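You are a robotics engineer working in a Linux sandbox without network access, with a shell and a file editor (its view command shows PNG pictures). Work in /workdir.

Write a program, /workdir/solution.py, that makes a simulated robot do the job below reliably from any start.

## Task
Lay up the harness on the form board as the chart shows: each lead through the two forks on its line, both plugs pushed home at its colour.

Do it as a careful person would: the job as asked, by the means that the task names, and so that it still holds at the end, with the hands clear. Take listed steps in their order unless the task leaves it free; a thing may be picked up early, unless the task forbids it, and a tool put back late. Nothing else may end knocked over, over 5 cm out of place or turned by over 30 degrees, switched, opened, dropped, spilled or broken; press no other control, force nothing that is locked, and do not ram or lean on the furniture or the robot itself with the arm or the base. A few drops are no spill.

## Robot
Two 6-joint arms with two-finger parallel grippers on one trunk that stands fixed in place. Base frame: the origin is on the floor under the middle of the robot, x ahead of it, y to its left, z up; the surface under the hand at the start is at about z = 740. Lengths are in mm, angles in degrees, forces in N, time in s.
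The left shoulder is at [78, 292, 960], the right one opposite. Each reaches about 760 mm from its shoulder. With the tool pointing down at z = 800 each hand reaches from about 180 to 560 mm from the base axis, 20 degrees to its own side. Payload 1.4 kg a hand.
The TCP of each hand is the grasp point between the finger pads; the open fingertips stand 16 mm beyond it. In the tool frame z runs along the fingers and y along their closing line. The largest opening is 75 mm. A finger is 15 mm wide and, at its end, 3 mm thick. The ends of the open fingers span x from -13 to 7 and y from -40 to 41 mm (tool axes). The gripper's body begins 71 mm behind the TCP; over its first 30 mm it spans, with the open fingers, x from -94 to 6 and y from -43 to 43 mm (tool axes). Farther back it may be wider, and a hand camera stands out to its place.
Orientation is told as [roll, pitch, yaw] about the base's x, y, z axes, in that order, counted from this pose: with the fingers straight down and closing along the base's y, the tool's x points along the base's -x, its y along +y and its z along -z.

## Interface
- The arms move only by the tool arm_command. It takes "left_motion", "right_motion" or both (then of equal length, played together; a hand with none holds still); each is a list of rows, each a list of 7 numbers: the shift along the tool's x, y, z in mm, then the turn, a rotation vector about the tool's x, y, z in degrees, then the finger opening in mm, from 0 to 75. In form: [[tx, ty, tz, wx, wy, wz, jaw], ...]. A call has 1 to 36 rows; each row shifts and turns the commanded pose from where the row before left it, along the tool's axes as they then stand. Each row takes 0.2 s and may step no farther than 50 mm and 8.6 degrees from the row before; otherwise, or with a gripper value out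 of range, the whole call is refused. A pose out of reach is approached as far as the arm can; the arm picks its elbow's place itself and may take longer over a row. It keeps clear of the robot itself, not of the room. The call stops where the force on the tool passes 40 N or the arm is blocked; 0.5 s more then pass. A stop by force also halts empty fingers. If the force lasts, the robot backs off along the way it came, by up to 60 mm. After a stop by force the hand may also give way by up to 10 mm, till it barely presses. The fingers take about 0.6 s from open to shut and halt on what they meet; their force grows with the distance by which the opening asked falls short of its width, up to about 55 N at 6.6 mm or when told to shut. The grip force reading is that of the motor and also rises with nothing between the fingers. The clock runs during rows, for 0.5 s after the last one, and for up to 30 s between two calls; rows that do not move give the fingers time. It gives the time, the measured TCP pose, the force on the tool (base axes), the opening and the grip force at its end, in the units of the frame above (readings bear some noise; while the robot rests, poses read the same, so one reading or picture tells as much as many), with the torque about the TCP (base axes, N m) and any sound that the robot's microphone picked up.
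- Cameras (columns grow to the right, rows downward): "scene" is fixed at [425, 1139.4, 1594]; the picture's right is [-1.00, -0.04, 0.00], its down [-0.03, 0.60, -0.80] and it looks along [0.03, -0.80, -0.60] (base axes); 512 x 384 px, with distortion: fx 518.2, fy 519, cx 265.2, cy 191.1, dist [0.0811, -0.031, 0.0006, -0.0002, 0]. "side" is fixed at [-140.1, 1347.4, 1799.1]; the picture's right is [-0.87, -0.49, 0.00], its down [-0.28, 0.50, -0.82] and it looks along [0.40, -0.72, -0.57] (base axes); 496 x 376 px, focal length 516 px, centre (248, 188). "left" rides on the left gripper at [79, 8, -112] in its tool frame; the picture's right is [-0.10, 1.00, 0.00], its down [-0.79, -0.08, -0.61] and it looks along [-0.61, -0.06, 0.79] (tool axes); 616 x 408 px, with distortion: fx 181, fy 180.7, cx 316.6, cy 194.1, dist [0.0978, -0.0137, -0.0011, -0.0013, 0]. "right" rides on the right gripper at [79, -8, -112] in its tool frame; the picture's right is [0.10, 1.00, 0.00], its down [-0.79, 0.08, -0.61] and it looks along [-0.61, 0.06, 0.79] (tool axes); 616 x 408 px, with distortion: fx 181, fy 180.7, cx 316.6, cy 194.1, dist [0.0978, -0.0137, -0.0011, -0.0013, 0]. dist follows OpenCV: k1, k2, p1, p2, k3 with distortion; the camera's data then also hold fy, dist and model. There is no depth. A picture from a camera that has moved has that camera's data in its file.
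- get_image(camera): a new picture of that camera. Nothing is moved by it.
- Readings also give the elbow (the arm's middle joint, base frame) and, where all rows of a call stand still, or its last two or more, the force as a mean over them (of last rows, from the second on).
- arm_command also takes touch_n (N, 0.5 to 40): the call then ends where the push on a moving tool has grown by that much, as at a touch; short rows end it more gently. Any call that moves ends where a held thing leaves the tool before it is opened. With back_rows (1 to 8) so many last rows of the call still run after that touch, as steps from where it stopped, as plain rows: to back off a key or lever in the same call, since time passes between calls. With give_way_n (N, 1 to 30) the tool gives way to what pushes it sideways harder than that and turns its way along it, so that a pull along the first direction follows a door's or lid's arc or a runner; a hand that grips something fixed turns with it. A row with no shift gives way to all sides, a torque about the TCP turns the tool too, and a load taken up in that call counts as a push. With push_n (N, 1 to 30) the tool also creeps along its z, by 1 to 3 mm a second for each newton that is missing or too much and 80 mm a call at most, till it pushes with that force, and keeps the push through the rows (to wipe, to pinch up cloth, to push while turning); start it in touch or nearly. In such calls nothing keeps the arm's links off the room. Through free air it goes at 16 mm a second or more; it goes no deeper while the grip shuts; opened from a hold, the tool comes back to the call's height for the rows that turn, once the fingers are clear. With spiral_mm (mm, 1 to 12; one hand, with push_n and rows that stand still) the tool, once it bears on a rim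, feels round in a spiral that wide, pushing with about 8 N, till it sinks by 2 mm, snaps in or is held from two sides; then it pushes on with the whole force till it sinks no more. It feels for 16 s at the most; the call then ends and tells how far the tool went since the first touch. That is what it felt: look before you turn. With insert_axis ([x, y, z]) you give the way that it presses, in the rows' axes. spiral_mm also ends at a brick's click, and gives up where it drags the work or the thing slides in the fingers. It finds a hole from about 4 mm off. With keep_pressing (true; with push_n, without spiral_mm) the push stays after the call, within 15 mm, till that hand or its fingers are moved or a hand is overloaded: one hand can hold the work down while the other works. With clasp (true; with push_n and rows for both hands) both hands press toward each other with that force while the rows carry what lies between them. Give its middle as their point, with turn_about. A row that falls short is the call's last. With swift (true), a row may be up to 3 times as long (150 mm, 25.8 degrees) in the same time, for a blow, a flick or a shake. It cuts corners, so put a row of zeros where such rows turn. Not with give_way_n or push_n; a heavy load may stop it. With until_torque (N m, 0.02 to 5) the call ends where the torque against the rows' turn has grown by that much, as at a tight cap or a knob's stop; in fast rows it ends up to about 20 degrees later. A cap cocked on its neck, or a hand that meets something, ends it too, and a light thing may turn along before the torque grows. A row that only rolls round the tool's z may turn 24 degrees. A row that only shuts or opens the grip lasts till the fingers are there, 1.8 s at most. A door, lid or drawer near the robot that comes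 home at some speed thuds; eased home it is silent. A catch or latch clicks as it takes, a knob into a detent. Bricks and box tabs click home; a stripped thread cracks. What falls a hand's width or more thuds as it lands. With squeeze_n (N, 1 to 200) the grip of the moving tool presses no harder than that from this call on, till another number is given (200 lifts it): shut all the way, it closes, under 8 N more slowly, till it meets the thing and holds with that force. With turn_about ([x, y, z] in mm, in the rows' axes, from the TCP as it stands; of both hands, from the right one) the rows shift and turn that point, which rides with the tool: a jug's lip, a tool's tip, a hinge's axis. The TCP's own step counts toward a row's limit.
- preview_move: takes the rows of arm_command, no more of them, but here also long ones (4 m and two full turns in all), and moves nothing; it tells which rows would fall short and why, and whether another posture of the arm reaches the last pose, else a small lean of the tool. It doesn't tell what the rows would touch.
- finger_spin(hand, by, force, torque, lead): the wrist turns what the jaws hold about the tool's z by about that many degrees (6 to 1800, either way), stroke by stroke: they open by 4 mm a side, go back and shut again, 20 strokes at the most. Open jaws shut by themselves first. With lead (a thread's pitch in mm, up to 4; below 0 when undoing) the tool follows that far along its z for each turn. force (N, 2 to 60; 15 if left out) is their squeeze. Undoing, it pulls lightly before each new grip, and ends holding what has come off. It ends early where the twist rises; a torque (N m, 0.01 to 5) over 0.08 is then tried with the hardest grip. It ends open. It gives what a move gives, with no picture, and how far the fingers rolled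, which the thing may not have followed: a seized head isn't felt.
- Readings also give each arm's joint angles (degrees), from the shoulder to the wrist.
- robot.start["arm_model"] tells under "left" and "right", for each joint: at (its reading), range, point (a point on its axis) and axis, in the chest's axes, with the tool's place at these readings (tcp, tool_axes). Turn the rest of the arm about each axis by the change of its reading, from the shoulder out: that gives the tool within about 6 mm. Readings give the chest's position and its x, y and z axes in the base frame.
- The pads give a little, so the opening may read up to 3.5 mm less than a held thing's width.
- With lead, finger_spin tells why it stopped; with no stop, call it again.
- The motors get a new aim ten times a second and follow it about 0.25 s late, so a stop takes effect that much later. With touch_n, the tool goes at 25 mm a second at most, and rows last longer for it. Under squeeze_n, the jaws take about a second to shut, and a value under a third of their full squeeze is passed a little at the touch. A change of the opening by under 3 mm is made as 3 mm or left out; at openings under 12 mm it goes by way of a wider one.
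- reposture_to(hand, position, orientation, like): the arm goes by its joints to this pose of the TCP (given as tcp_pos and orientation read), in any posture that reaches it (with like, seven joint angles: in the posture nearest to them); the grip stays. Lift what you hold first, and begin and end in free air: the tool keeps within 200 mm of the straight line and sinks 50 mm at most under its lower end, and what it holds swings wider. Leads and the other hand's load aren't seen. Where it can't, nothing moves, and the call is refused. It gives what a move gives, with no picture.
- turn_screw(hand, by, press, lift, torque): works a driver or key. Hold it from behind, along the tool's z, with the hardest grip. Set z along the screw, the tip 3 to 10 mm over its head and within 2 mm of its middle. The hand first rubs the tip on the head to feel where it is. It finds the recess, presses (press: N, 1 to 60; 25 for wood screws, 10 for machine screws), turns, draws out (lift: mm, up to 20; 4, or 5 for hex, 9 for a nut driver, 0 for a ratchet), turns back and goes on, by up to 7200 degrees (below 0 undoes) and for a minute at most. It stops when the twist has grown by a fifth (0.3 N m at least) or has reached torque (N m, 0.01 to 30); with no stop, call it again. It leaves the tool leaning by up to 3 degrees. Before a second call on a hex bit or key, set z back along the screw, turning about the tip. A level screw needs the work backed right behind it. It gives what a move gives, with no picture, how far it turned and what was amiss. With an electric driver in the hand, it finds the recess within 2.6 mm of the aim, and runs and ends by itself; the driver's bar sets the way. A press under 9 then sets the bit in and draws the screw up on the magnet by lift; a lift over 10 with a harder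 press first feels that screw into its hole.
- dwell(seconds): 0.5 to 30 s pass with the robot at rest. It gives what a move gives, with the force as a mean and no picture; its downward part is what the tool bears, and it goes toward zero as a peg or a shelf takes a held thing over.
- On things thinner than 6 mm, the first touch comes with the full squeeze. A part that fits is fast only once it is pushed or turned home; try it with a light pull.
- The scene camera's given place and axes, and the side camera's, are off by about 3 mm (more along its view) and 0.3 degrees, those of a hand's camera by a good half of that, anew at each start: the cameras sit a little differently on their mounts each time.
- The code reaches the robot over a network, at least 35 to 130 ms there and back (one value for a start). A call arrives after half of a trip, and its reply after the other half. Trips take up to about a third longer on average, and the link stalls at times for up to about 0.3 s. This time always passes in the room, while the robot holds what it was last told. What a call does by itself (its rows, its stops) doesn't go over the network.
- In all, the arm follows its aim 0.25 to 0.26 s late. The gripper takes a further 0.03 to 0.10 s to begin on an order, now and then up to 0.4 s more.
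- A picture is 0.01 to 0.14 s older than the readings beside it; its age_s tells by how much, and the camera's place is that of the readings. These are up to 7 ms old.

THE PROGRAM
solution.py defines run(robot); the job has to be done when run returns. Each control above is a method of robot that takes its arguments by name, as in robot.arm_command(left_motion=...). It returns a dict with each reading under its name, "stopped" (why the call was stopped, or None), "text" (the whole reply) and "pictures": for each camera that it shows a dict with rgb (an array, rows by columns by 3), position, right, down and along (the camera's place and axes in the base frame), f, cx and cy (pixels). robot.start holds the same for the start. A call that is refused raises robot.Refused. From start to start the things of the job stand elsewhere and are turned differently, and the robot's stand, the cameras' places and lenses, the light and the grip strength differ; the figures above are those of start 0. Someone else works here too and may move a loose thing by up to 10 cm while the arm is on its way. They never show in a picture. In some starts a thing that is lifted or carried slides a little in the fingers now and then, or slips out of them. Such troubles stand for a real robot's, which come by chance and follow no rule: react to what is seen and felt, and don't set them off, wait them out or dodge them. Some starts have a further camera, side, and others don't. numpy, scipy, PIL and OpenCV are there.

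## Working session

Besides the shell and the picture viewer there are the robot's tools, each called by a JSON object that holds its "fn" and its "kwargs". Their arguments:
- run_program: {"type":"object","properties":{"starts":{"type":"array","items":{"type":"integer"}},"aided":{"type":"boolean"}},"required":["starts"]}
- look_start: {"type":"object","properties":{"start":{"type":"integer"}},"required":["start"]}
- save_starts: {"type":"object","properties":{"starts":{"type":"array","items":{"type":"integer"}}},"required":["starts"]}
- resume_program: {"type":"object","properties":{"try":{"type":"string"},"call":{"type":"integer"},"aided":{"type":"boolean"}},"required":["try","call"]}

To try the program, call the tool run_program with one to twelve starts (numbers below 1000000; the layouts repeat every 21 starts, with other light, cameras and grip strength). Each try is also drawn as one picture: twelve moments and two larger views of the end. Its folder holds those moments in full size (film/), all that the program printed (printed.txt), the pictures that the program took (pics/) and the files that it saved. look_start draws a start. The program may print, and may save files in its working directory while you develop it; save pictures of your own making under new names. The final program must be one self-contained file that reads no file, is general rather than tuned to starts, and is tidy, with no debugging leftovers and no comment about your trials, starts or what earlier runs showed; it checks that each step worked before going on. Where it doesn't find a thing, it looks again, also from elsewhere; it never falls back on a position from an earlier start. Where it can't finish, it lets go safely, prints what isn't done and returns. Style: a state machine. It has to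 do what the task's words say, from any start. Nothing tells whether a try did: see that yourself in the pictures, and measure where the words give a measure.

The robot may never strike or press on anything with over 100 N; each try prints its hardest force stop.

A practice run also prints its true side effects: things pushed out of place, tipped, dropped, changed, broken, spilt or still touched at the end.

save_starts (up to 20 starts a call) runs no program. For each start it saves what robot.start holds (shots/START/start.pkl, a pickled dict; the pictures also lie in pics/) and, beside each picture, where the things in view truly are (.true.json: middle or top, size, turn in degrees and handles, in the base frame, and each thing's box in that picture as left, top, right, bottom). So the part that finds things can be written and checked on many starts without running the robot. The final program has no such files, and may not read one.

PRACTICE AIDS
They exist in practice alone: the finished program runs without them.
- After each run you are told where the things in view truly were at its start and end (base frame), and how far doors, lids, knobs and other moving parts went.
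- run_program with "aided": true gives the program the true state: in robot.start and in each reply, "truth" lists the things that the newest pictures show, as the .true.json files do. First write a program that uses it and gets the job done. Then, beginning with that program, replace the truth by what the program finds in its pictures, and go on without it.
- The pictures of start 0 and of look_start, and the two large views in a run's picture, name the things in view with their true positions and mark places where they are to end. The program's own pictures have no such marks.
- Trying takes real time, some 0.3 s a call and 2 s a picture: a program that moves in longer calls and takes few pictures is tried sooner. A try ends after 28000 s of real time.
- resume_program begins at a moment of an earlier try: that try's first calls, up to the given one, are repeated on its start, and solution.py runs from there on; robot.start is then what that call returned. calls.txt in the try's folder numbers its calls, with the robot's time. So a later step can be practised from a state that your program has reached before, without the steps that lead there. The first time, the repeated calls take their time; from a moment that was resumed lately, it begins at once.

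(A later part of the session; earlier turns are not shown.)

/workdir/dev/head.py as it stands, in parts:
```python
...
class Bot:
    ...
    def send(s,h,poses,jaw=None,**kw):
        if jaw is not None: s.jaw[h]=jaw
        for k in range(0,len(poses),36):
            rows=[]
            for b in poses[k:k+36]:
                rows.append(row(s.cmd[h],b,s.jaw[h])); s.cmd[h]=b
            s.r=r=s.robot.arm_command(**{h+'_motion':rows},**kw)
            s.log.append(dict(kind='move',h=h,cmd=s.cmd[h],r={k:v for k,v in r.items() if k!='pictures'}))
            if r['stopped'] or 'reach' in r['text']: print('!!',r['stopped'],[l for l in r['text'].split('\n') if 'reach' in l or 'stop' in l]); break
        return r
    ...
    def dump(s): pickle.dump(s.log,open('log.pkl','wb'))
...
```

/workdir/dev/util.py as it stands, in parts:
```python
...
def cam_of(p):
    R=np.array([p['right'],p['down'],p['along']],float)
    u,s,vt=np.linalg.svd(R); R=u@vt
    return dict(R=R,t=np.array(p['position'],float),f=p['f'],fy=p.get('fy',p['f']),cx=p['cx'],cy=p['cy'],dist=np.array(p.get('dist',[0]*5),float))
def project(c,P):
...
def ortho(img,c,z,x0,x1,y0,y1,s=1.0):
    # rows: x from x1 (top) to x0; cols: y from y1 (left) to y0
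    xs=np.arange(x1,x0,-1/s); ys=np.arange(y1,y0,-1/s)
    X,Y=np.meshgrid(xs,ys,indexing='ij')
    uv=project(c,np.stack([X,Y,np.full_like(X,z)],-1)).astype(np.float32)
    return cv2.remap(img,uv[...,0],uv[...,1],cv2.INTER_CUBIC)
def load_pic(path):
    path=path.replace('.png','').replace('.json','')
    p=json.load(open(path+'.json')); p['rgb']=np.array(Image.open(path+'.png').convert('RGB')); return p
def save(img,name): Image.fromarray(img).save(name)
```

View /workdir/tmp/a.png

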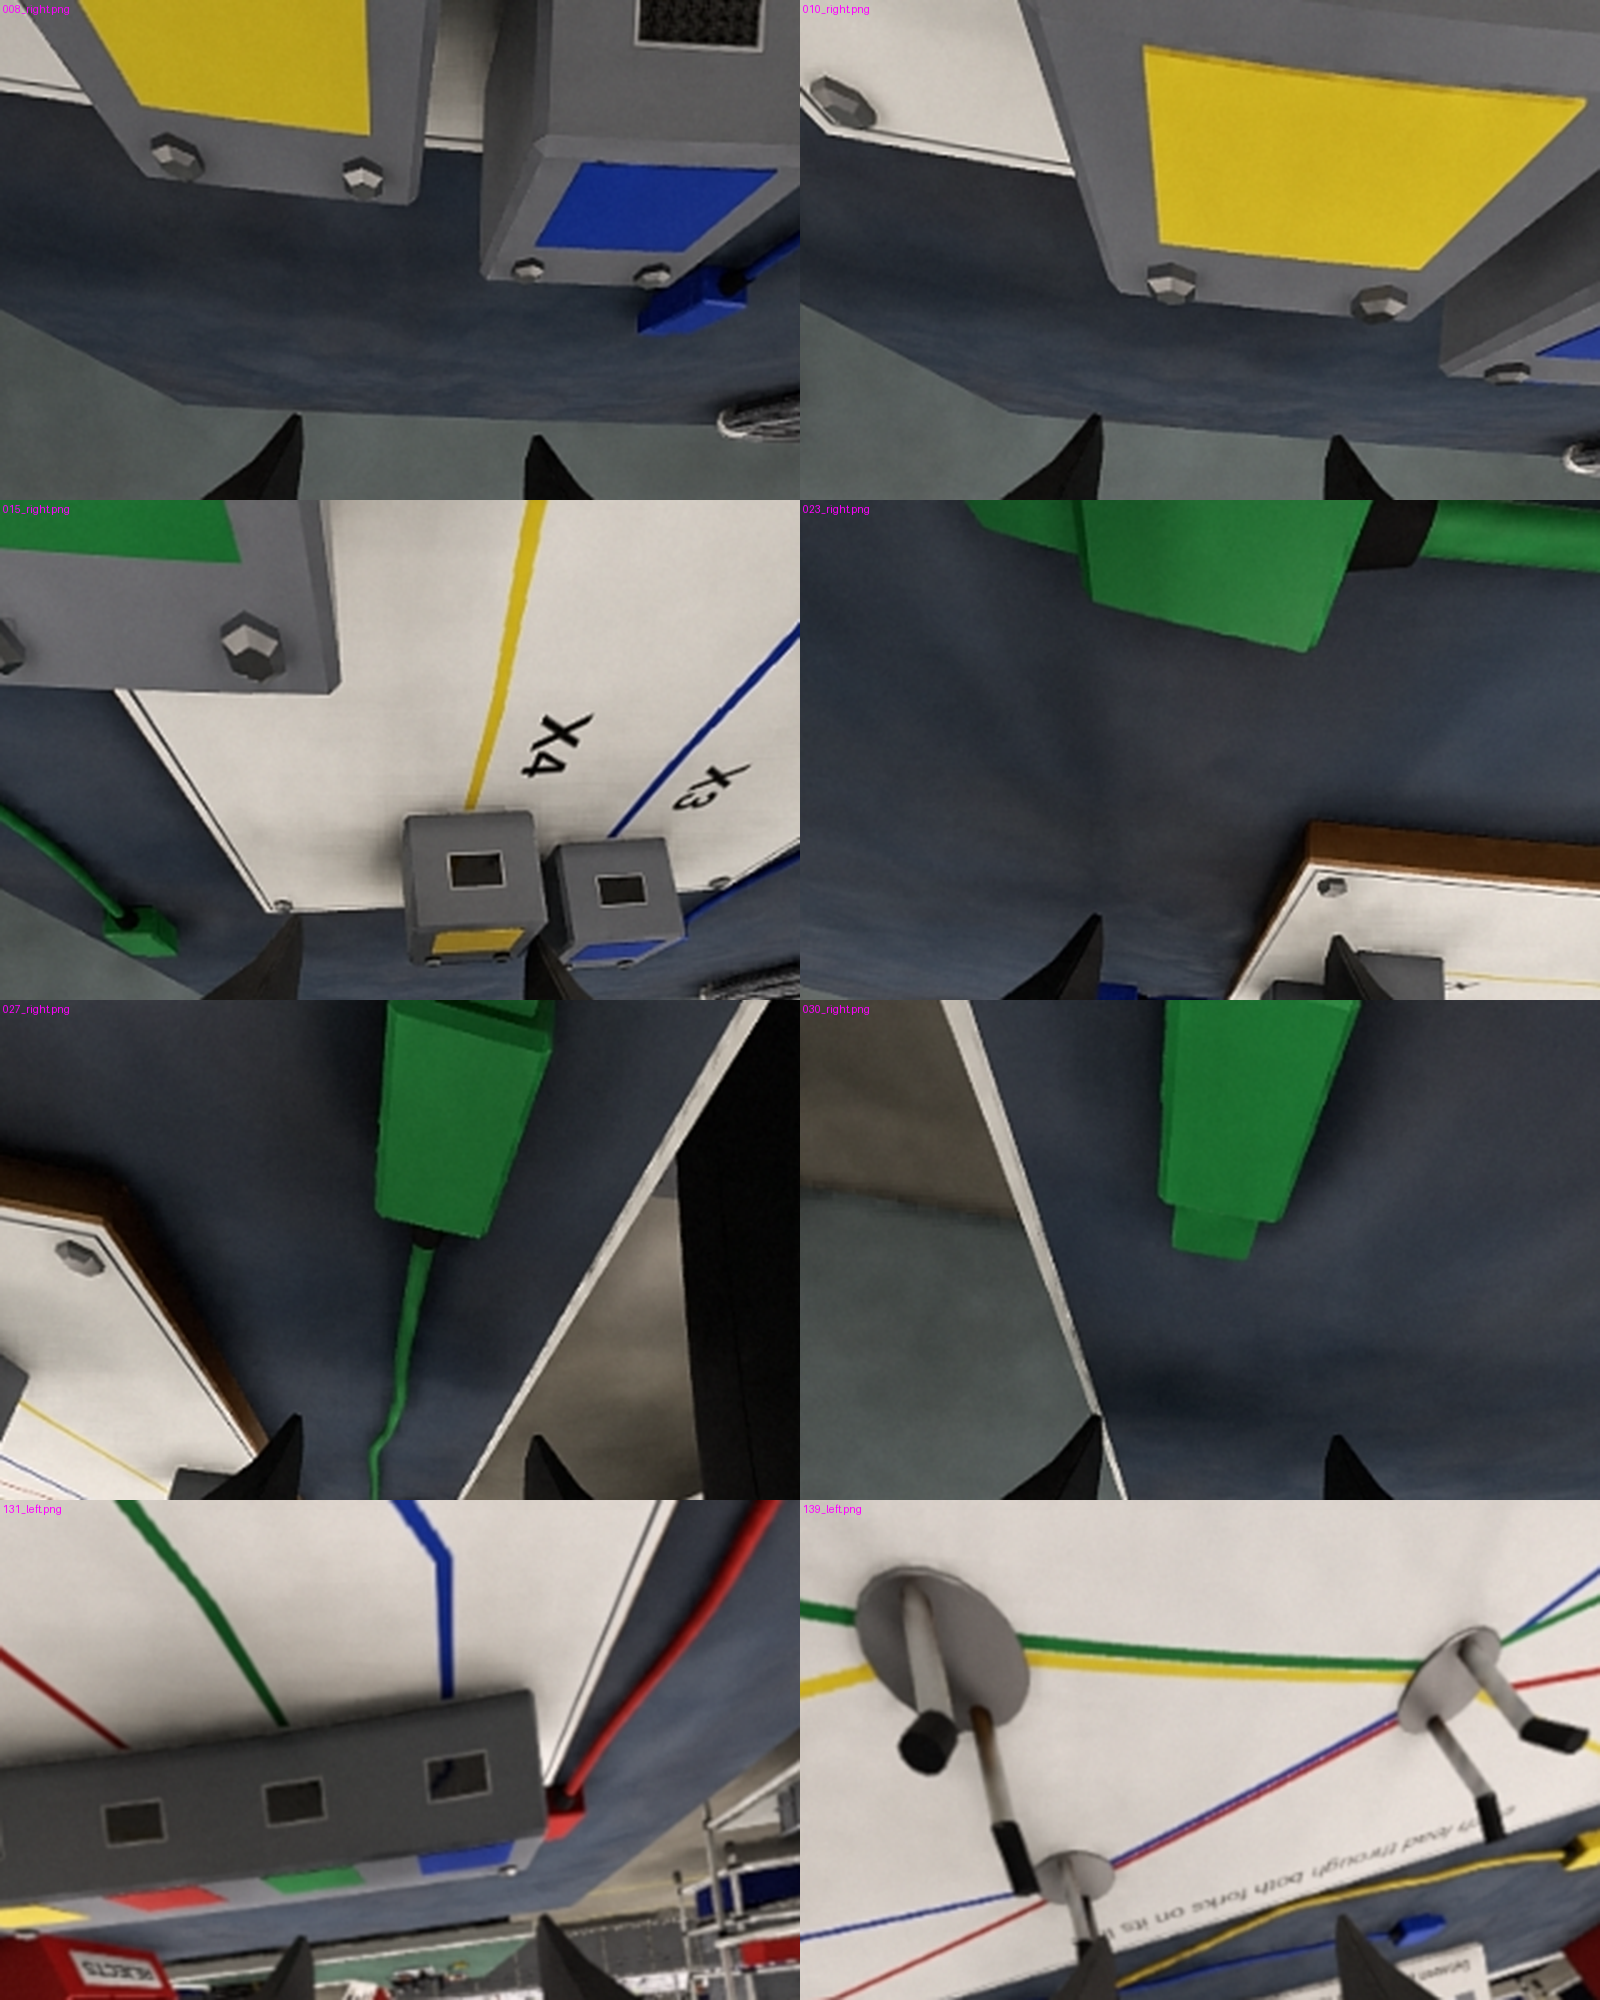

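```bash
cd /workdir; cat > dev/avg.py <<'EOF'
import sys; sys.path.insert(0,'dev')
from util import *
res=[]
def get(i,cam,z,dx,dy,s=2.2):
    d=pickle.load(open(f'shots/{i}/start.pkl','rb')); p=d['pictures'][cam]
    return ortho(p['rgb'],cam_of(p),z,528-130+dx,528+130+dx,-360+dy,360+dy,s)
ref=cv2.cvtColor(get(8,'scene',752,0,-3,1),cv2.COLOR_RGB2GRAY).astype(np.float32)
acc={z:[] for z in (752,790)}
for i in range(20):
  for cam in ('scene','side'):
    d=pickle.load(open(f'shots/{i}/start.pkl','rb')); p=d['pictures'][cam]
    big=cv2.cvtColor(ortho(p['rgb'],cam_of(p),752,528-170,528+170,-560,560,1),cv2.COLOR_RGB2GRAY).astype(np.float32)
    m=cv2.matchTemplate(big,ref,cv2.TM_CCOEFF_NORMED); _,v,_,l=cv2.minMaxLoc(m)
    dx=40-l[1]; dy=200-l[0]
    print(i,cam,dx,dy,round(v,2),end=' | ')
    if v>.75:
        for z in acc: acc[z].append(get(i,cam,z,dx,dy))
  print()
out=[]
for z in acc:
    a=np.median(acc[z],0).astype(np.uint8).copy()
    for y in range(-350,351,50): cv2.putText(a,str(y),(int((360-y)*2.2),12),0,.4,(255,0,255)); cv2.line(a,(int((360-y)*2.2),0),(int((360-y)*2.2),25),(255,0,255))
    out.append(a)
save(np.vstack(out),'tmp/o.png')
EOF
python3 dev/avg.py
```

```text
0 scene 3 49 0.86 | 0 side 2 46 0.77 | 
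1 scene -2 48 0.91 | 1 side -2 49 0.54 | 
2 scene 6 48 0.89 | 2 side 6 45 0.7 | 
3 scene -6 -96 0.9 | 3 side 0 -110 0.9 | 
4 scene -2 -61 0.91 | 4 side -2 -52 0.87 | 
5 scene 7 -94 0.95 | 5 side -2 -102 0.81 | 
6 scene 1 -4 0.76 | 6 side 1 -3 0.96 | 
7 scene 4 41 0.75 | 7 side 1 53 0.75 | 
8 scene 0 -3 1.0 | 8 side 9 2 0.53 | 
9 scene 4 -17 0.88 | 9 side -3 -9 0.89 | 
10 scene 16 -9 0.86 | 10 side 5 -3 0.73 | 
11 scene -5 2 0.62 | 11 side 0 -11 0.84 | 
12 scene -3 4 0.9 | 12 side -3 1 0.95 | 
13 scene 5 0 0.71 | 13 side -1 3 0.86 | 
14 scene 6 0 0.88 | 14 side 0 -5 0.88 | 
15 scene -1 -95 0.88 | 15 side 4 -109 0.87 | 
16 scene 0 -15 0.87 | 16 side 4 139 0.5 | 
17 scene 17 36 0.63 | 17 side -7 48 0.94 | 
18 scene 2 -99 0.88 | 18 side 0 -105 0.95 | 
19 scene 3 -13 0.87 | 19 side 0 -12 0.84 | 
```

View /workdir/tmp/o.png

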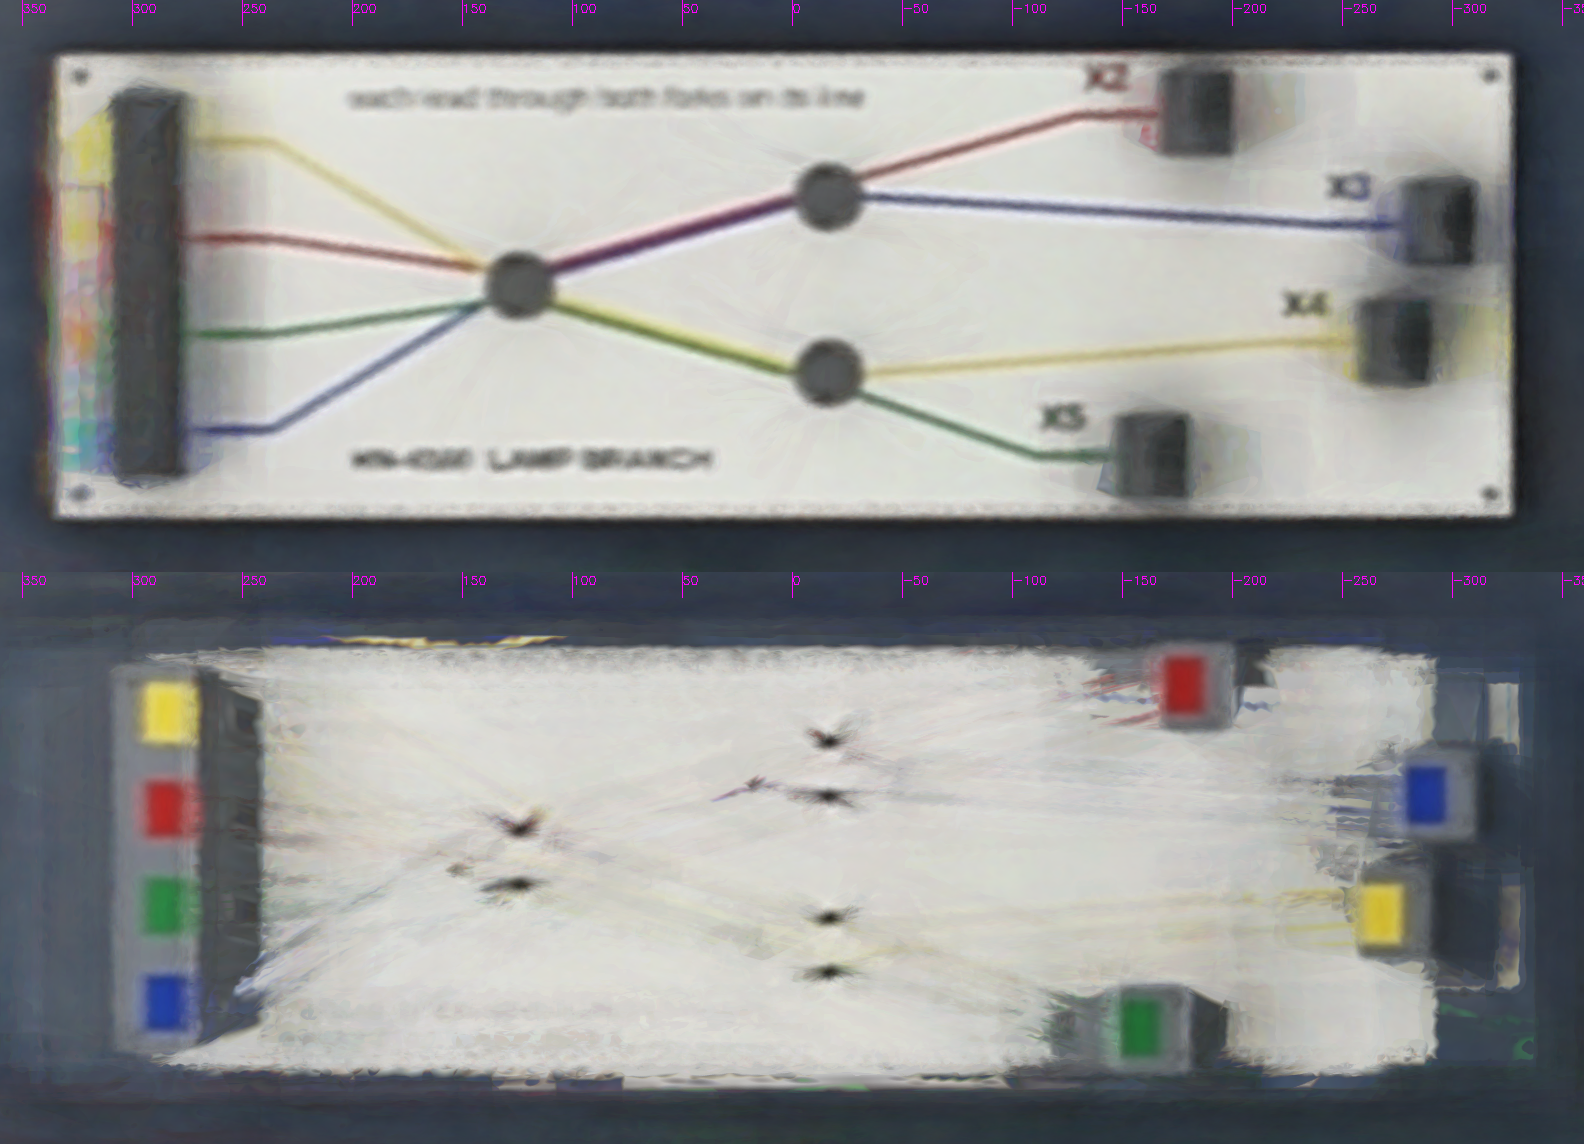

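```bash
cd /workdir; cat > dev/ba.py <<'EOF'
import sys,glob; sys.path.insert(0,'dev')
from util import *
from scipy.spatial.transform import Rotation as Rot
from scipy.optimize import least_squares
from scipy.ndimage import map_coordinates, gaussian_filter1d
np.set_printoptions(precision=2,suppress=True,linewidth=190)
COL=['red','green','blue','yellow']
G=dict(hx=105,hy=330,f1y=120,f2y=-20,f2x=40,fr=15.5,a1=22,a2=66,ay=271,bend=39,hw=88,hd=34,h=39,bw=20,
 rx=77.7,ry=-171,gx=-77,gy=-151,bx=28,by=-281,yx=-25.5,yy=-260.5,pw=13,p0=2,p1=20,ph=.3,holez=21,holew=7,holeh=4.7,
 o1r=2,o1g=-2,o1b=-2,o1y=2,o2r=2,o2g=-2,o2b=-2,o2y=2,fz=2,ch=1.5,oyf=0.)
def socks(g):
    A={'yellow':g['a2'],'red':g['a1'],'green':-g['a1'],'blue':-g['a2']}
    return {c:((A[c],g['ay']),(g[c[0]+'x'],g[c[0]+'y'])) for c in COL}
def boxes(g):
    B=[((-g['hw'],g['ay'],0),(g['hw'],g['ay']+g['hd'],g['h']))]
    for c,(a,b) in socks(g).items(): B.append(((b[0]-g['bw'],b[1]-g['hd'],0),(b[0]+g['bw'],b[1],g['h'])))
    return np.array(B,float)
def model(g):
    """samples: P, side vector (towards high value), kind"""
    P=[];S=[];T=[];K=[]
    def seg(a,b,side,kind,n,m=.12):
        a=np.array(a,float);b=np.array(b,float)
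        for t in np.linspace(m,1-m,n): P.append(a+(b-a)*t);S.append(side);T.append((b-a)/np.linalg.norm(b-a));K.append(kind)
    def rect(c,u,v,kind,n,sg=1):
        c,u,v=[np.array(x,float) for x in (c,u,v)]
        for a,b in ((u,v),(-u,v),(v,u),(-v,u)): seg(c+a-b,c+a+b,-sg*a/np.linalg.norm(a),kind,n if np.isscalar(n) else n[int(b is u)],.2 if np.isscalar(n) else .02)
    rect([0,g['oyf'],0],[g['hx'],0,0],[0,g['hy'],0],'board',(60,24))
    for c,(a,b) in socks(g).items():
        s=1 if c in('red','blue') else -1
        pts=[(a[0],a[1]),(a[0],a[1]-g['bend']),(g['o1'+c[0]],g['f1y']),(s*g['f2x']+g['o2'+c[0]],g['f2y']),(b[0],b[1]+g['bend']),b]
        for i,(n,m) in enumerate([(4,.15),(10,.22),(10,.18),(12,.15),(4,.15)]): seg([*pts[i],0],[*pts[i+1],0],[1,0,0],'line_'+c,n,m)
        for e,d in ((a,1),(b,-1)):
            rect([e[0],e[1]+d*(g['p0']+g['p1'])/2,g['h']+g['ph']],[g['pw'],0,0],[0,(g['p1']-g['p0'])/2,0],'patch_'+c,5)
            rect([e[0],e[1]-d*.2,g['holez']],[g['holew'],0,0],[0,0,g['holeh']],'hole',3,-1)
    for f in [(0,g['f1y']),(g['f2x'],g['f2y']),(-g['f2x'],g['f2y'])]:
        for a in np.arange(16)*np.pi/8+.2:
            P.append([f[0]+g['fr']*np.cos(a),f[1]+g['fr']*np.sin(a),g['fz']]);S.append([np.cos(a),np.sin(a),0]);T.append([-np.sin(a),np.cos(a),0]);K.append('disc')
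    for lo,hi in boxes(g):
        c=(lo+hi)/2;d=(hi-lo)/2
        rect([c[0],c[1],0],[d[0],0,0],[0,d[1],0],'foot',5,-1)
        rect([c[0],c[1],hi[2]-g['ch']/2],[d[0]-g['ch']/2,0,0],[0,d[1]-g['ch']/2,0],'top',5,-1)
    return np.array(P,float),np.array(S,float),np.array(T,float),np.array(K)
def hidden(P,t,B,eps=1.2):
    d=t-P; d=np.where(np.abs(d)<1e-9,1e-9,d)
    t0=(B[None,:,0]+eps-P[:,None])/d[:,None];t1=(B[None,:,1]-eps-P[:,None])/d[:,None]
    a=np.minimum(t0,t1).max(2);b=np.maximum(t0,t1).min(2)
    return ((b>np.maximum(a,0))&(a<1)).any(1)
def feats(rgb):
    im=rgb.astype(np.float32); v=im.min(2); w=np.median(im[v>=np.percentile(v,92)],0); im=im/w
    r,g,b=im[...,0],im[...,1],im[...,2]
    F={'red':np.maximum(0,r-g-.25*np.maximum(g-b,0))/.6,'green':np.maximum(0,g-r-.4*np.maximum(b-g,0))/.35,'blue':np.maximum(0,b-g-.08)/.4,'yellow':np.maximum(0,np.minimum(g,r)-b)/.65,'white':im.min(2),'grey':im.mean(2)}
    return F
def gripmask(p,hand):
    m=np.zeros(p['rgb'].shape[:2],np.uint8)
    if hand in('left','right'):
        dark=(p['rgb'].max(2)<75)&(np.ptp(p['rgb'].astype(int),axis=2)<14)
        cv2.fillPoly(m,[np.array([(250,160),(385,160),(480,265),(410,408),(220,408),(155,265)])],1)
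        m=cv2.dilate((m&dark).astype(np.uint8),np.ones((7,7),np.uint8))
    return m
def setpose(c0,x):
    c=dict(c0); c['R']=c0['R']@Rot.from_rotvec(np.radians(x[3:])).as_matrix().T; c['t']=c0['t']+x[:3]; return c
def match(c,F,mask,M,B,rng):
    P,S,T,K=M; uv=project(c,P); H,W=mask.shape
    ok=(uv[:,0]>4)&(uv[:,0]<W-5)&(uv[:,1]>4)&(uv[:,1]<H-5)
    ok&=~hidden(P,c['t'],B)
    tv=project(c,P+T)-uv; n=np.stack([-tv[:,1],tv[:,0]],1)/(np.linalg.norm(tv,axis=1)[:,None]+1e-9)
    sc=((project(c,P+S)-uv)*n).sum(1); n*=np.where(sc<0,-1,1)[:,None]; sc=np.abs(sc)
    view=c['t']-P
    ok&=~((K=='hole')&((view[:,1]*np.sign(P[:,1])>0)|(sc<.7)))
    ok&=~((K=='top')&((view*S).sum(1)>0))
    ok&=~((K=='foot')&((view*S).sum(1)<8))
    ok&=~((K=='disc')&(sc<.6))
    ok&=sc>.25
    ok[ok]&=mask[uv[ok,1].astype(int),uv[ok,0].astype(int)]==0
    s=np.arange(-rng-4,rng+4.01,.5); out=[]
    for k in np.unique(K[ok]):
        i=np.where(ok&(K==k))[0]; img=F[k.split('_')[1]] if '_' in k else F['white' if k in('board','disc') else 'grey']
        pts=uv[i,None]+s[None,:,None]*n[i,None]
        pr=map_coordinates(img,[pts[...,1],pts[...,0]],order=1,mode='nearest')
        for j,ii in enumerate(i):
            if k.startswith('line'):
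                sg=max(1.5,2.6*sc[ii]); r=-gaussian_filter1d(pr[j],sg,order=2,truncate=6)*sg*sg; th=.06
            else:
                r=gaussian_filter1d(pr[j],2,order=1)*5; th=.25 if k.startswith('patch') or k=='board' else .12
                if k=='top': r=np.abs(r)
            r=r[7:-7]; ss=s[7:-7]
            pk=np.where((r[1:-1]>=r[:-2])&(r[1:-1]>r[2:])&(r[1:-1]>th))[0]+1
            if len(pk)==0: continue
            a=pk[np.argmax(r[pk]*np.exp(-.5*(ss[pk]/(rng*.8))**2))]
            d=ss[a]+.25*(r[a-1]-r[a+1])/(r[a-1]-2*r[a]+r[a+1])
            out.append((ii,*(uv[ii]+d*n[ii]),*n[ii]))
    return np.array(out).reshape(-1,5)
def resid(c,P,m): return ((project(c,P[m[:,0].astype(int)])-m[:,1:3])*m[:,3:5]).sum(1)
def coarse(c0,F,M,mask):
    P,S,T,K=M; best=(-1,None); pts={}
    for col in COL:
        pts[col]=np.vstack([P[K=='line_'+col],P[K=='patch_'+col]+3*S[K=='patch_'+col]])
    x=np.zeros(6)
    for sg,st,n in((5,2,4),(3,1,2)):
        D={col:np.exp(-.5*(cv2.distanceTransform((F[col]<.35).astype(np.uint8),cv2.DIST_L2,3)/sg)**2) for col in COL}; best=-1;x0=x.copy()
        for d in np.stack(np.meshgrid(*[np.arange(-n,n+1)*st]*3),-1).reshape(-1,3):
            xx=x0+np.r_[0,0,0,d]; c=setpose(c0,xx); v=0
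            for col in COL:
                uv=project(c,pts[col]); o=(uv[:,0]>0)&(uv[:,0]<615)&(uv[:,1]>0)&(uv[:,1]<407)
                v+=D[col][uv[o,1].astype(int),uv[o,0].astype(int)].sum()+.5*(~o).sum()
            v-=.05*(xx[3:]**2).sum()
            if v>best: best,x=v,xx
    return x
def fit(c0,F,mask,M,B,x,rngs=(12,10,8,6,4,3,3)):
    for rng in rngs:
        m=match(setpose(c0,x),F,mask,M,B,rng)
        if len(m)<10: break
        x=least_squares(lambda x:np.r_[resid(setpose(c0,x),M[0],m),x[:3]/30,x[3:]/15],x,loss='cauchy',f_scale=rng/5).x
    return x,m
def overlay(rgb,c,M,m,z=2):
    im=cv2.resize(rgb,None,fx=z,fy=z,interpolation=cv2.INTER_CUBIC)
    uv=project(c,M[0]); r=resid(c,M[0],m)
    for i,rr in zip(m[:,0].astype(int),r): cv2.circle(im,tuple(int(v*16) for v in (uv[i]+.5)*z-.5),24,(0,255,255) if abs(rr)<1 else (255,0,255),-1,cv2.LINE_AA,4)
    return im
if __name__=='__main__':
    files=[f for f in sorted(glob.glob('runs/003_start0/pics/*t.png')+glob.glob('runs/004_start0/pics/*t.png')) if not f.split('/')[-1].startswith('000')]
    O=np.array([529,44,752.]); M=model(G);B=boxes(G); V=[]
    for f in files:
        p=load_pic(f); c0=cam_of(p); c0['t']=c0['t']-O; F=feats(p['rgb']); mask=gripmask(p,'left')
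        x=coarse(c0,F,M,mask); x,m=fit(c0,F,mask,M,B,x); r=resid(setpose(c0,x),M[0],m)
        print(f[5:],x,len(m),(np.abs(r)<1).sum(),flush=True)
        V.append(dict(f=f,c0=c0,x=x,good=(np.abs(r)<1).sum()))
    pickle.dump(V,open('tmp/V.pkl','wb'))
EOF
time python3 dev/ba.py
```

```text
003_start0/pics/002_right.png [-9.21 -4.9  -2.43 -0.86 -2.63  0.94] 210 185
003_start0/pics/005_left.png [ 0.71 -7.68  5.77  1.58  1.98 -1.31] 338 235
003_start0/pics/008_left.png [ -0.15 -11.91  -1.68   1.52   1.54  -1.62] 133 99
003_start0/pics/010_left.png [  1.25 -10.86  -1.63   1.24   1.96  -1.47] 124 90
003_start0/pics/012_left.png [-0.87 -8.51 -1.71  1.51  1.08 -1.42] 134 97
003_start0/pics/014_left.png [  7.56 -14.28   0.61   1.86   3.    -0.51] 117 95
003_start0/pics/017_left.png [ 0.72 -5.88  3.54  2.23  1.45 -0.89] 408 285
003_start0/pics/019_left.png [  1.26 -20.67   3.55   3.43   0.98  -0.58] 110 96
003_start0/pics/021_left.png [ 4.67 -1.86  5.69 -0.23  1.02 -1.61] 200 149
003_start0/pics/024_left.png [ 5.22 -5.9   4.63  0.52  1.82 -1.79] 113 107
003_start0/pics/026_left.png [ 5.4  -6.54  4.96  0.66  1.77 -1.83] 97 92
003_start0/pics/028_left.png [-26.73 -16.49 -23.74   3.59   6.06   8.71] 31 16
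003_start0/pics/031_left.png [ 2.91 -9.1   3.67 -1.18  2.71 -1.4 ] 53 52
003_start0/pics/033_left.png [ 0.45 -6.26  6.75  1.36  1.35 -1.09] 262 248
003_start0/pics/036_right.png [-4.77 -3.   -2.15 -1.01 -1.94  0.22] 296 231
003_start0/pics/038_right.png [-6.   -2.26  0.39 -0.7  -1.66  0.97] 118 112
003_start0/pics/040_right.png [-5.48 -3.58  0.18 -0.89 -1.7   0.82] 146 124
003_start0/pics/043_right.png [-4.94 -2.74  1.31 -0.4  -1.68  0.8 ] 166 137
003_start0/pics/045_right.png [-6.6  -1.36  0.47 -0.68 -1.57  0.61] 157 132
003_start0/pics/047_right.png [-3.86 -5.15 -0.54  0.11 -1.44  0.7 ] 365 272
003_start0/pics/050_right.png [-1.78 -0.5   2.39 -0.66 -1.56  0.99] 177 161
003_start0/pics/052_right.png [-2.14 -1.55  2.62 -0.57 -1.54  0.85] 137 131
003_start0/pics/054_right.png [-8.94 -5.22 -2.15 -0.78 -2.66  1.03] 218 196
004_start0/pics/006_right.png [-2.47 -3.33 -0.09 -0.01 -2.02  0.36] 51 46
004_start0/pics/008_right.png [-3.2  -0.71  0.87  0.08 -1.8   0.48] 68 57
004_start0/pics/010_right.png [-2.8  -1.32 -0.22  0.01 -1.78  0.22] 82 67
004_start0/pics/012_right.png [-6.52 -2.48  1.12  0.48 -2.74  1.77] 41 35
004_start0/pics/015_right.png [-0.24 -3.79  0.18 -0.68 -1.93  0.4 ] 97 82
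004_start0/pics/017_right.png [-3.02 -1.69  0.71  0.24 -2.05  0.78] 125 106
004_start0/pics/021_right.png [-1.27 -7.09 -3.89 -0.35 -2.58  1.1 ] 46 44
004_start0/pics/023_right.png [-5.17 -4.68 -0.43 -0.97 -2.22  0.35] 25 25
004_start0/pics/027_right.png [ 16.64 -16.66   3.79  -7.28   6.4   -3.5 ] 30 20
004_start0/pics/030_right.png [0. 0. 0. 0. 0. 0.] 0 0
004_start0/pics/034_right.png [-4.1  -7.02 -3.09  0.27 -2.16  1.14] 235 197
004_start0/pics/127_left.png [ 0.84 -5.1   0.78  0.62  1.87 -0.9 ] 161 161
004_start0/pics/129_left.png [ 0.34 -8.09 -0.17  1.02  1.93 -1.16] 171 171
004_start0/pics/131_left.png [-0.39 -7.28 -0.67  1.06  1.89 -1.5 ] 173 166
004_start0/pics/133_left.png [-1.04 -8.06 -0.43  0.76  2.18 -0.98] 171 149
004_start0/pics/137_left.png [-0.34 -4.56  4.03  2.4   2.21 -0.58] 231 148
004_start0/pics/139_left.png [ 0.92 -0.43  3.24  3.37  2.02 -0.46] 251 172/workdir/dev/ba.py:100: RuntimeWarning: overflow encountered in square
  D={col:np.exp(-.5*(cv2.distanceTransform((F[col]<.35).astype(np.uint8),cv2.DIST_L2,3)/sg)**2) for col in COL}; best=-1;x0=x.copy()

real	0m13.914s
user	0m13.795s
sys	0m0.160s
```

```bash
cd /workdir; cat > dev/ba2.py <<'EOF'
from ba import *
V=[v for v in pickle.load(open('tmp/V.pkl','rb')) if v['good']>44]
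for v in V:
    p=load_pic(v['f']); v['F']={k:a.astype(np.float32) for k,a in feats(p['rgb']).items()}; v['mask']=gripmask(p,'left')
names=[k for k in G if k not in('hy','oyf','ph')]
g=dict(G)
for it,rng in enumerate([6,5,4,3,3,2.5,2.5,2.5,2.5]):
    M=model(g);B=boxes(g)
    for v in V: v['m']=match(setpose(v['c0'],v['x']),v['F'],v['mask'],M,B,rng)
    for k in range(3):
        P=model(g)[0]; dP=[(model({**g,n:g[n]+.01})[0]-P)/.01 for n in names]
        N=len(names)+6*len(V); Hs=np.zeros((N,N)); gr=np.zeros(N); allr=[]
        for i,v in enumerate(V):
            c=setpose(v['c0'],v['x']); r=resid(c,P,v['m']); allr.append(r)
            J=np.stack([(resid(c,P+.01*d,v['m'])-r)/.01 for d in dP]+[(resid(setpose(v['c0'],v['x']+.001*e),P,v['m'])-r)/.001 for e in np.eye(6)],1)
            w=1/(1+(r/(rng/7))**2); idx=np.r_[np.arange(len(names)),len(names)+6*i+np.arange(6)]
            Hs[np.ix_(idx,idx)]+=J.T@(J*w[:,None]); gr[idx]+=J.T@(w*r)
        d=-np.linalg.solve(Hs+np.eye(N)*.01,gr)
        for n,x in zip(names,d): g[n]+=x
        for i,v in enumerate(V): v['x']=v['x']+d[len(names)+6*i:][:6]
    r=np.concatenate(allr); print(it,len(r),np.median(np.abs(r)),(np.abs(r)<.7).mean())
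print({k:round(float(x),2) for k,x in g.items()})
M=model(g)
for k in np.unique(M[3]):
    r=np.concatenate([resid(setpose(v['c0'],v['x']),M[0],v['m'])[M[3][v['m'][:,0].astype(int)]==k] for v in V]); print(k,len(r),np.round([np.median(r),np.median(np.abs(r)),(np.abs(r)<.7).mean()],2),end='; ')
print()
for v in V: print(v['f'][5:],v['x'])
pickle.dump((g,[{k:v[k] for k in('f','c0','x')} for v in V]),open('tmp/V2.pkl','wb'))
sel=[v for v in V if any(s in v['f'] for s in('047_r','005_l','017_r','129_l'))]
ims=[overlay(load_pic(v['f'])['rgb'],setpose(v['c0'],v['x']),M,v['m'])[:480,200:1100] for v in sel]
save(np.vstack([np.hstack(ims[:2]),np.hstack(ims[2:4])]),'tmp/a.png')
EOF
time python3 dev/ba2.py
```

```text
0 6104 0.14202621739657578 0.9410222804718218
1 6127 0.13774464979528872 0.9469560959686633
2 6097 0.13355831343115007 0.9517795637198623
3 6075 0.12979973619610735 0.9547325102880658
4 6074 0.12892086815175333 0.9540665130062562
5 6067 0.12561684555771185 0.9548376462831712
6 6067 0.1242819401227953 0.9541783418493489
7 6069 0.1245687986314184 0.9540286702916461
8 6067 0.12420369393884419 0.9538486896324377
{'hx': 104.77, 'hy': 330.0, 'f1y': 119.94, 'f2y': -20.22, 'f2x': 40.02, 'fr': 15.99, 'a1': 21.99, 'a2': 66.03, 'ay': 270.05, 'bend': 36.28, 'hw': 87.63, 'hd': 33.4, 'h': 38.06, 'bw': 19.62, 'rx': 78.12, 'ry': -170.61, 'gx': -77.97, 'gy': -150.71, 'bx': 27.76, 'by': -280.67, 'yx': -26.15, 'yy': -260.7, 'pw': 13.06, 'p0': 1.87, 'p1': 20.05, 'ph': 0.3, 'holez': 19.92, 'holew': 7.29, 'holeh': 4.7, 'o1r': 5.18, 'o1g': -5.78, 'o1b': 1.74, 'o1y': -1.89, 'o2r': 4.58, 'o2g': -5.02, 'o2b': 1.36, 'o2y': -1.66, 'fz': 0.76, 'ch': 0.69, 'oyf': 0.0}
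board 965 [0.02 0.1  0.99]; disc 252 [0.01 0.23 0.91]; foot 293 [0.36 0.43 0.72]; hole 427 [0.03 0.15 0.97]; line_blue 357 [0.04 0.13 1.  ]; line_green 386 [-0.01  0.1   1.  ]; line_red 394 [0.07 0.11 0.98]; line_yellow 468 [-0.02  0.09  0.98]; patch_blue 465 [-0.09  0.15  0.99]; patch_green 442 [-0.03  0.1   0.99]; patch_red 513 [0.05 0.1  0.95]; patch_yellow 533 [0.05 0.1  0.96]; top 572 [-0.03  0.21  0.86]; 
003_start0/pics/002_right.png [-5.93 -5.04 -1.72 -0.72 -2.03  0.98]
003_start0/pics/005_left.png [-0.94 -8.22  2.95  1.63  1.43 -1.28]
003_start0/pics/008_left.png [ -0.24 -10.34  -1.88   1.06   1.52  -1.67]
003_start0/pics/010_left.png [ -0.23 -10.06  -2.29   0.97   1.6   -1.67]
003_start0/pics/012_left.png [ 0.37 -7.51 -2.05  1.19  1.36 -1.32]
003_start0/pics/014_left.png [ 0.51 -7.43 -2.51  1.3   1.41 -1.34]
003_start0/pics/017_left.png [-0.47 -4.92  1.51  2.12  1.09 -1.01]
003_start0/pics/019_left.png [-0.66 -3.79  1.64  1.96  0.42 -1.03]
003_start0/pics/021_left.png [ 3.84 -8.45  4.69  1.61  0.79 -1.44]
003_start0/pics/024_left.png [ 3.92 -6.11  3.88  0.44  1.71 -1.73]
003_start0/pics/026_left.png [ 4.27 -7.39  3.36  0.59  1.56 -1.7 ]
003_start0/pics/031_left.png [  1.8  -12.11   0.29   0.19   1.83  -1.57]
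003_start0/pics/033_left.png [ 1.99 -5.5   4.31  1.22  1.33 -1.21]
003_start0/pics/036_right.png [-5.64 -6.   -1.73 -0.43 -1.94  0.67]
003_start0/pics/038_right.png [-7.78 -1.93 -0.17 -0.8  -2.04  1.08]
003_start0/pics/040_right.png [-7.21 -4.14  0.15 -0.61 -2.09  0.85]
003_start0/pics/043_right.png [-7.56 -2.41  0.73 -0.33 -2.17  1.03]
003_start0/pics/045_right.png [-8.12 -1.36  1.37 -0.35 -1.79  0.84]
003_start0/pics/047_right.png [-5.73 -4.13 -2.12 -0.04 -1.87  0.59]
003_start0/pics/050_right.png [-2.99 -1.62  2.14 -0.34 -1.83  1.06]
003_start0/pics/052_right.png [-2.96 -2.43  1.64 -0.27 -1.78  1.03]
003_start0/pics/054_right.png [-5.42 -5.84 -1.54 -0.59 -2.05  1.13]
004_start0/pics/006_right.png [-4.14 -2.68 -0.52 -0.1  -2.09  1.09]
004_start0/pics/008_right.png [-4.39 -0.17 -0.01 -0.16 -1.83  1.14]
004_start0/pics/010_right.png [-3.98 -1.33 -1.17 -0.2  -1.79  0.96]
004_start0/pics/015_right.png [-1.71 -3.45  0.13 -0.28 -2.33  0.59]
004_start0/pics/017_right.png [-4.24 -0.78 -0.18 -0.02 -2.15  0.99]
004_start0/pics/034_right.png [-5.77 -5.4  -4.    0.06 -2.44  0.97]
004_start0/pics/127_left.png [ 0.73 -6.7  -0.11  0.71  1.83 -0.91]
004_start0/pics/129_left.png [ 0.27 -9.29  0.16  0.61  1.91 -1.17]
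004_start0/pics/131_left.png [ 0.35 -8.63  0.05  0.42  1.92 -1.16]
004_start0/pics/133_left.png [-1.56 -9.77 -0.94  0.7   2.12 -1.2 ]
004_start0/pics/137_left.png [-0.95 -4.05 -0.07  2.37  1.25 -0.63]
004_start0/pics/139_left.png [ 0.05  0.27 -0.11  3.35  1.23 -0.51]
real	0m15.887s
user	0m15.583s
sys	0m0.330s
```

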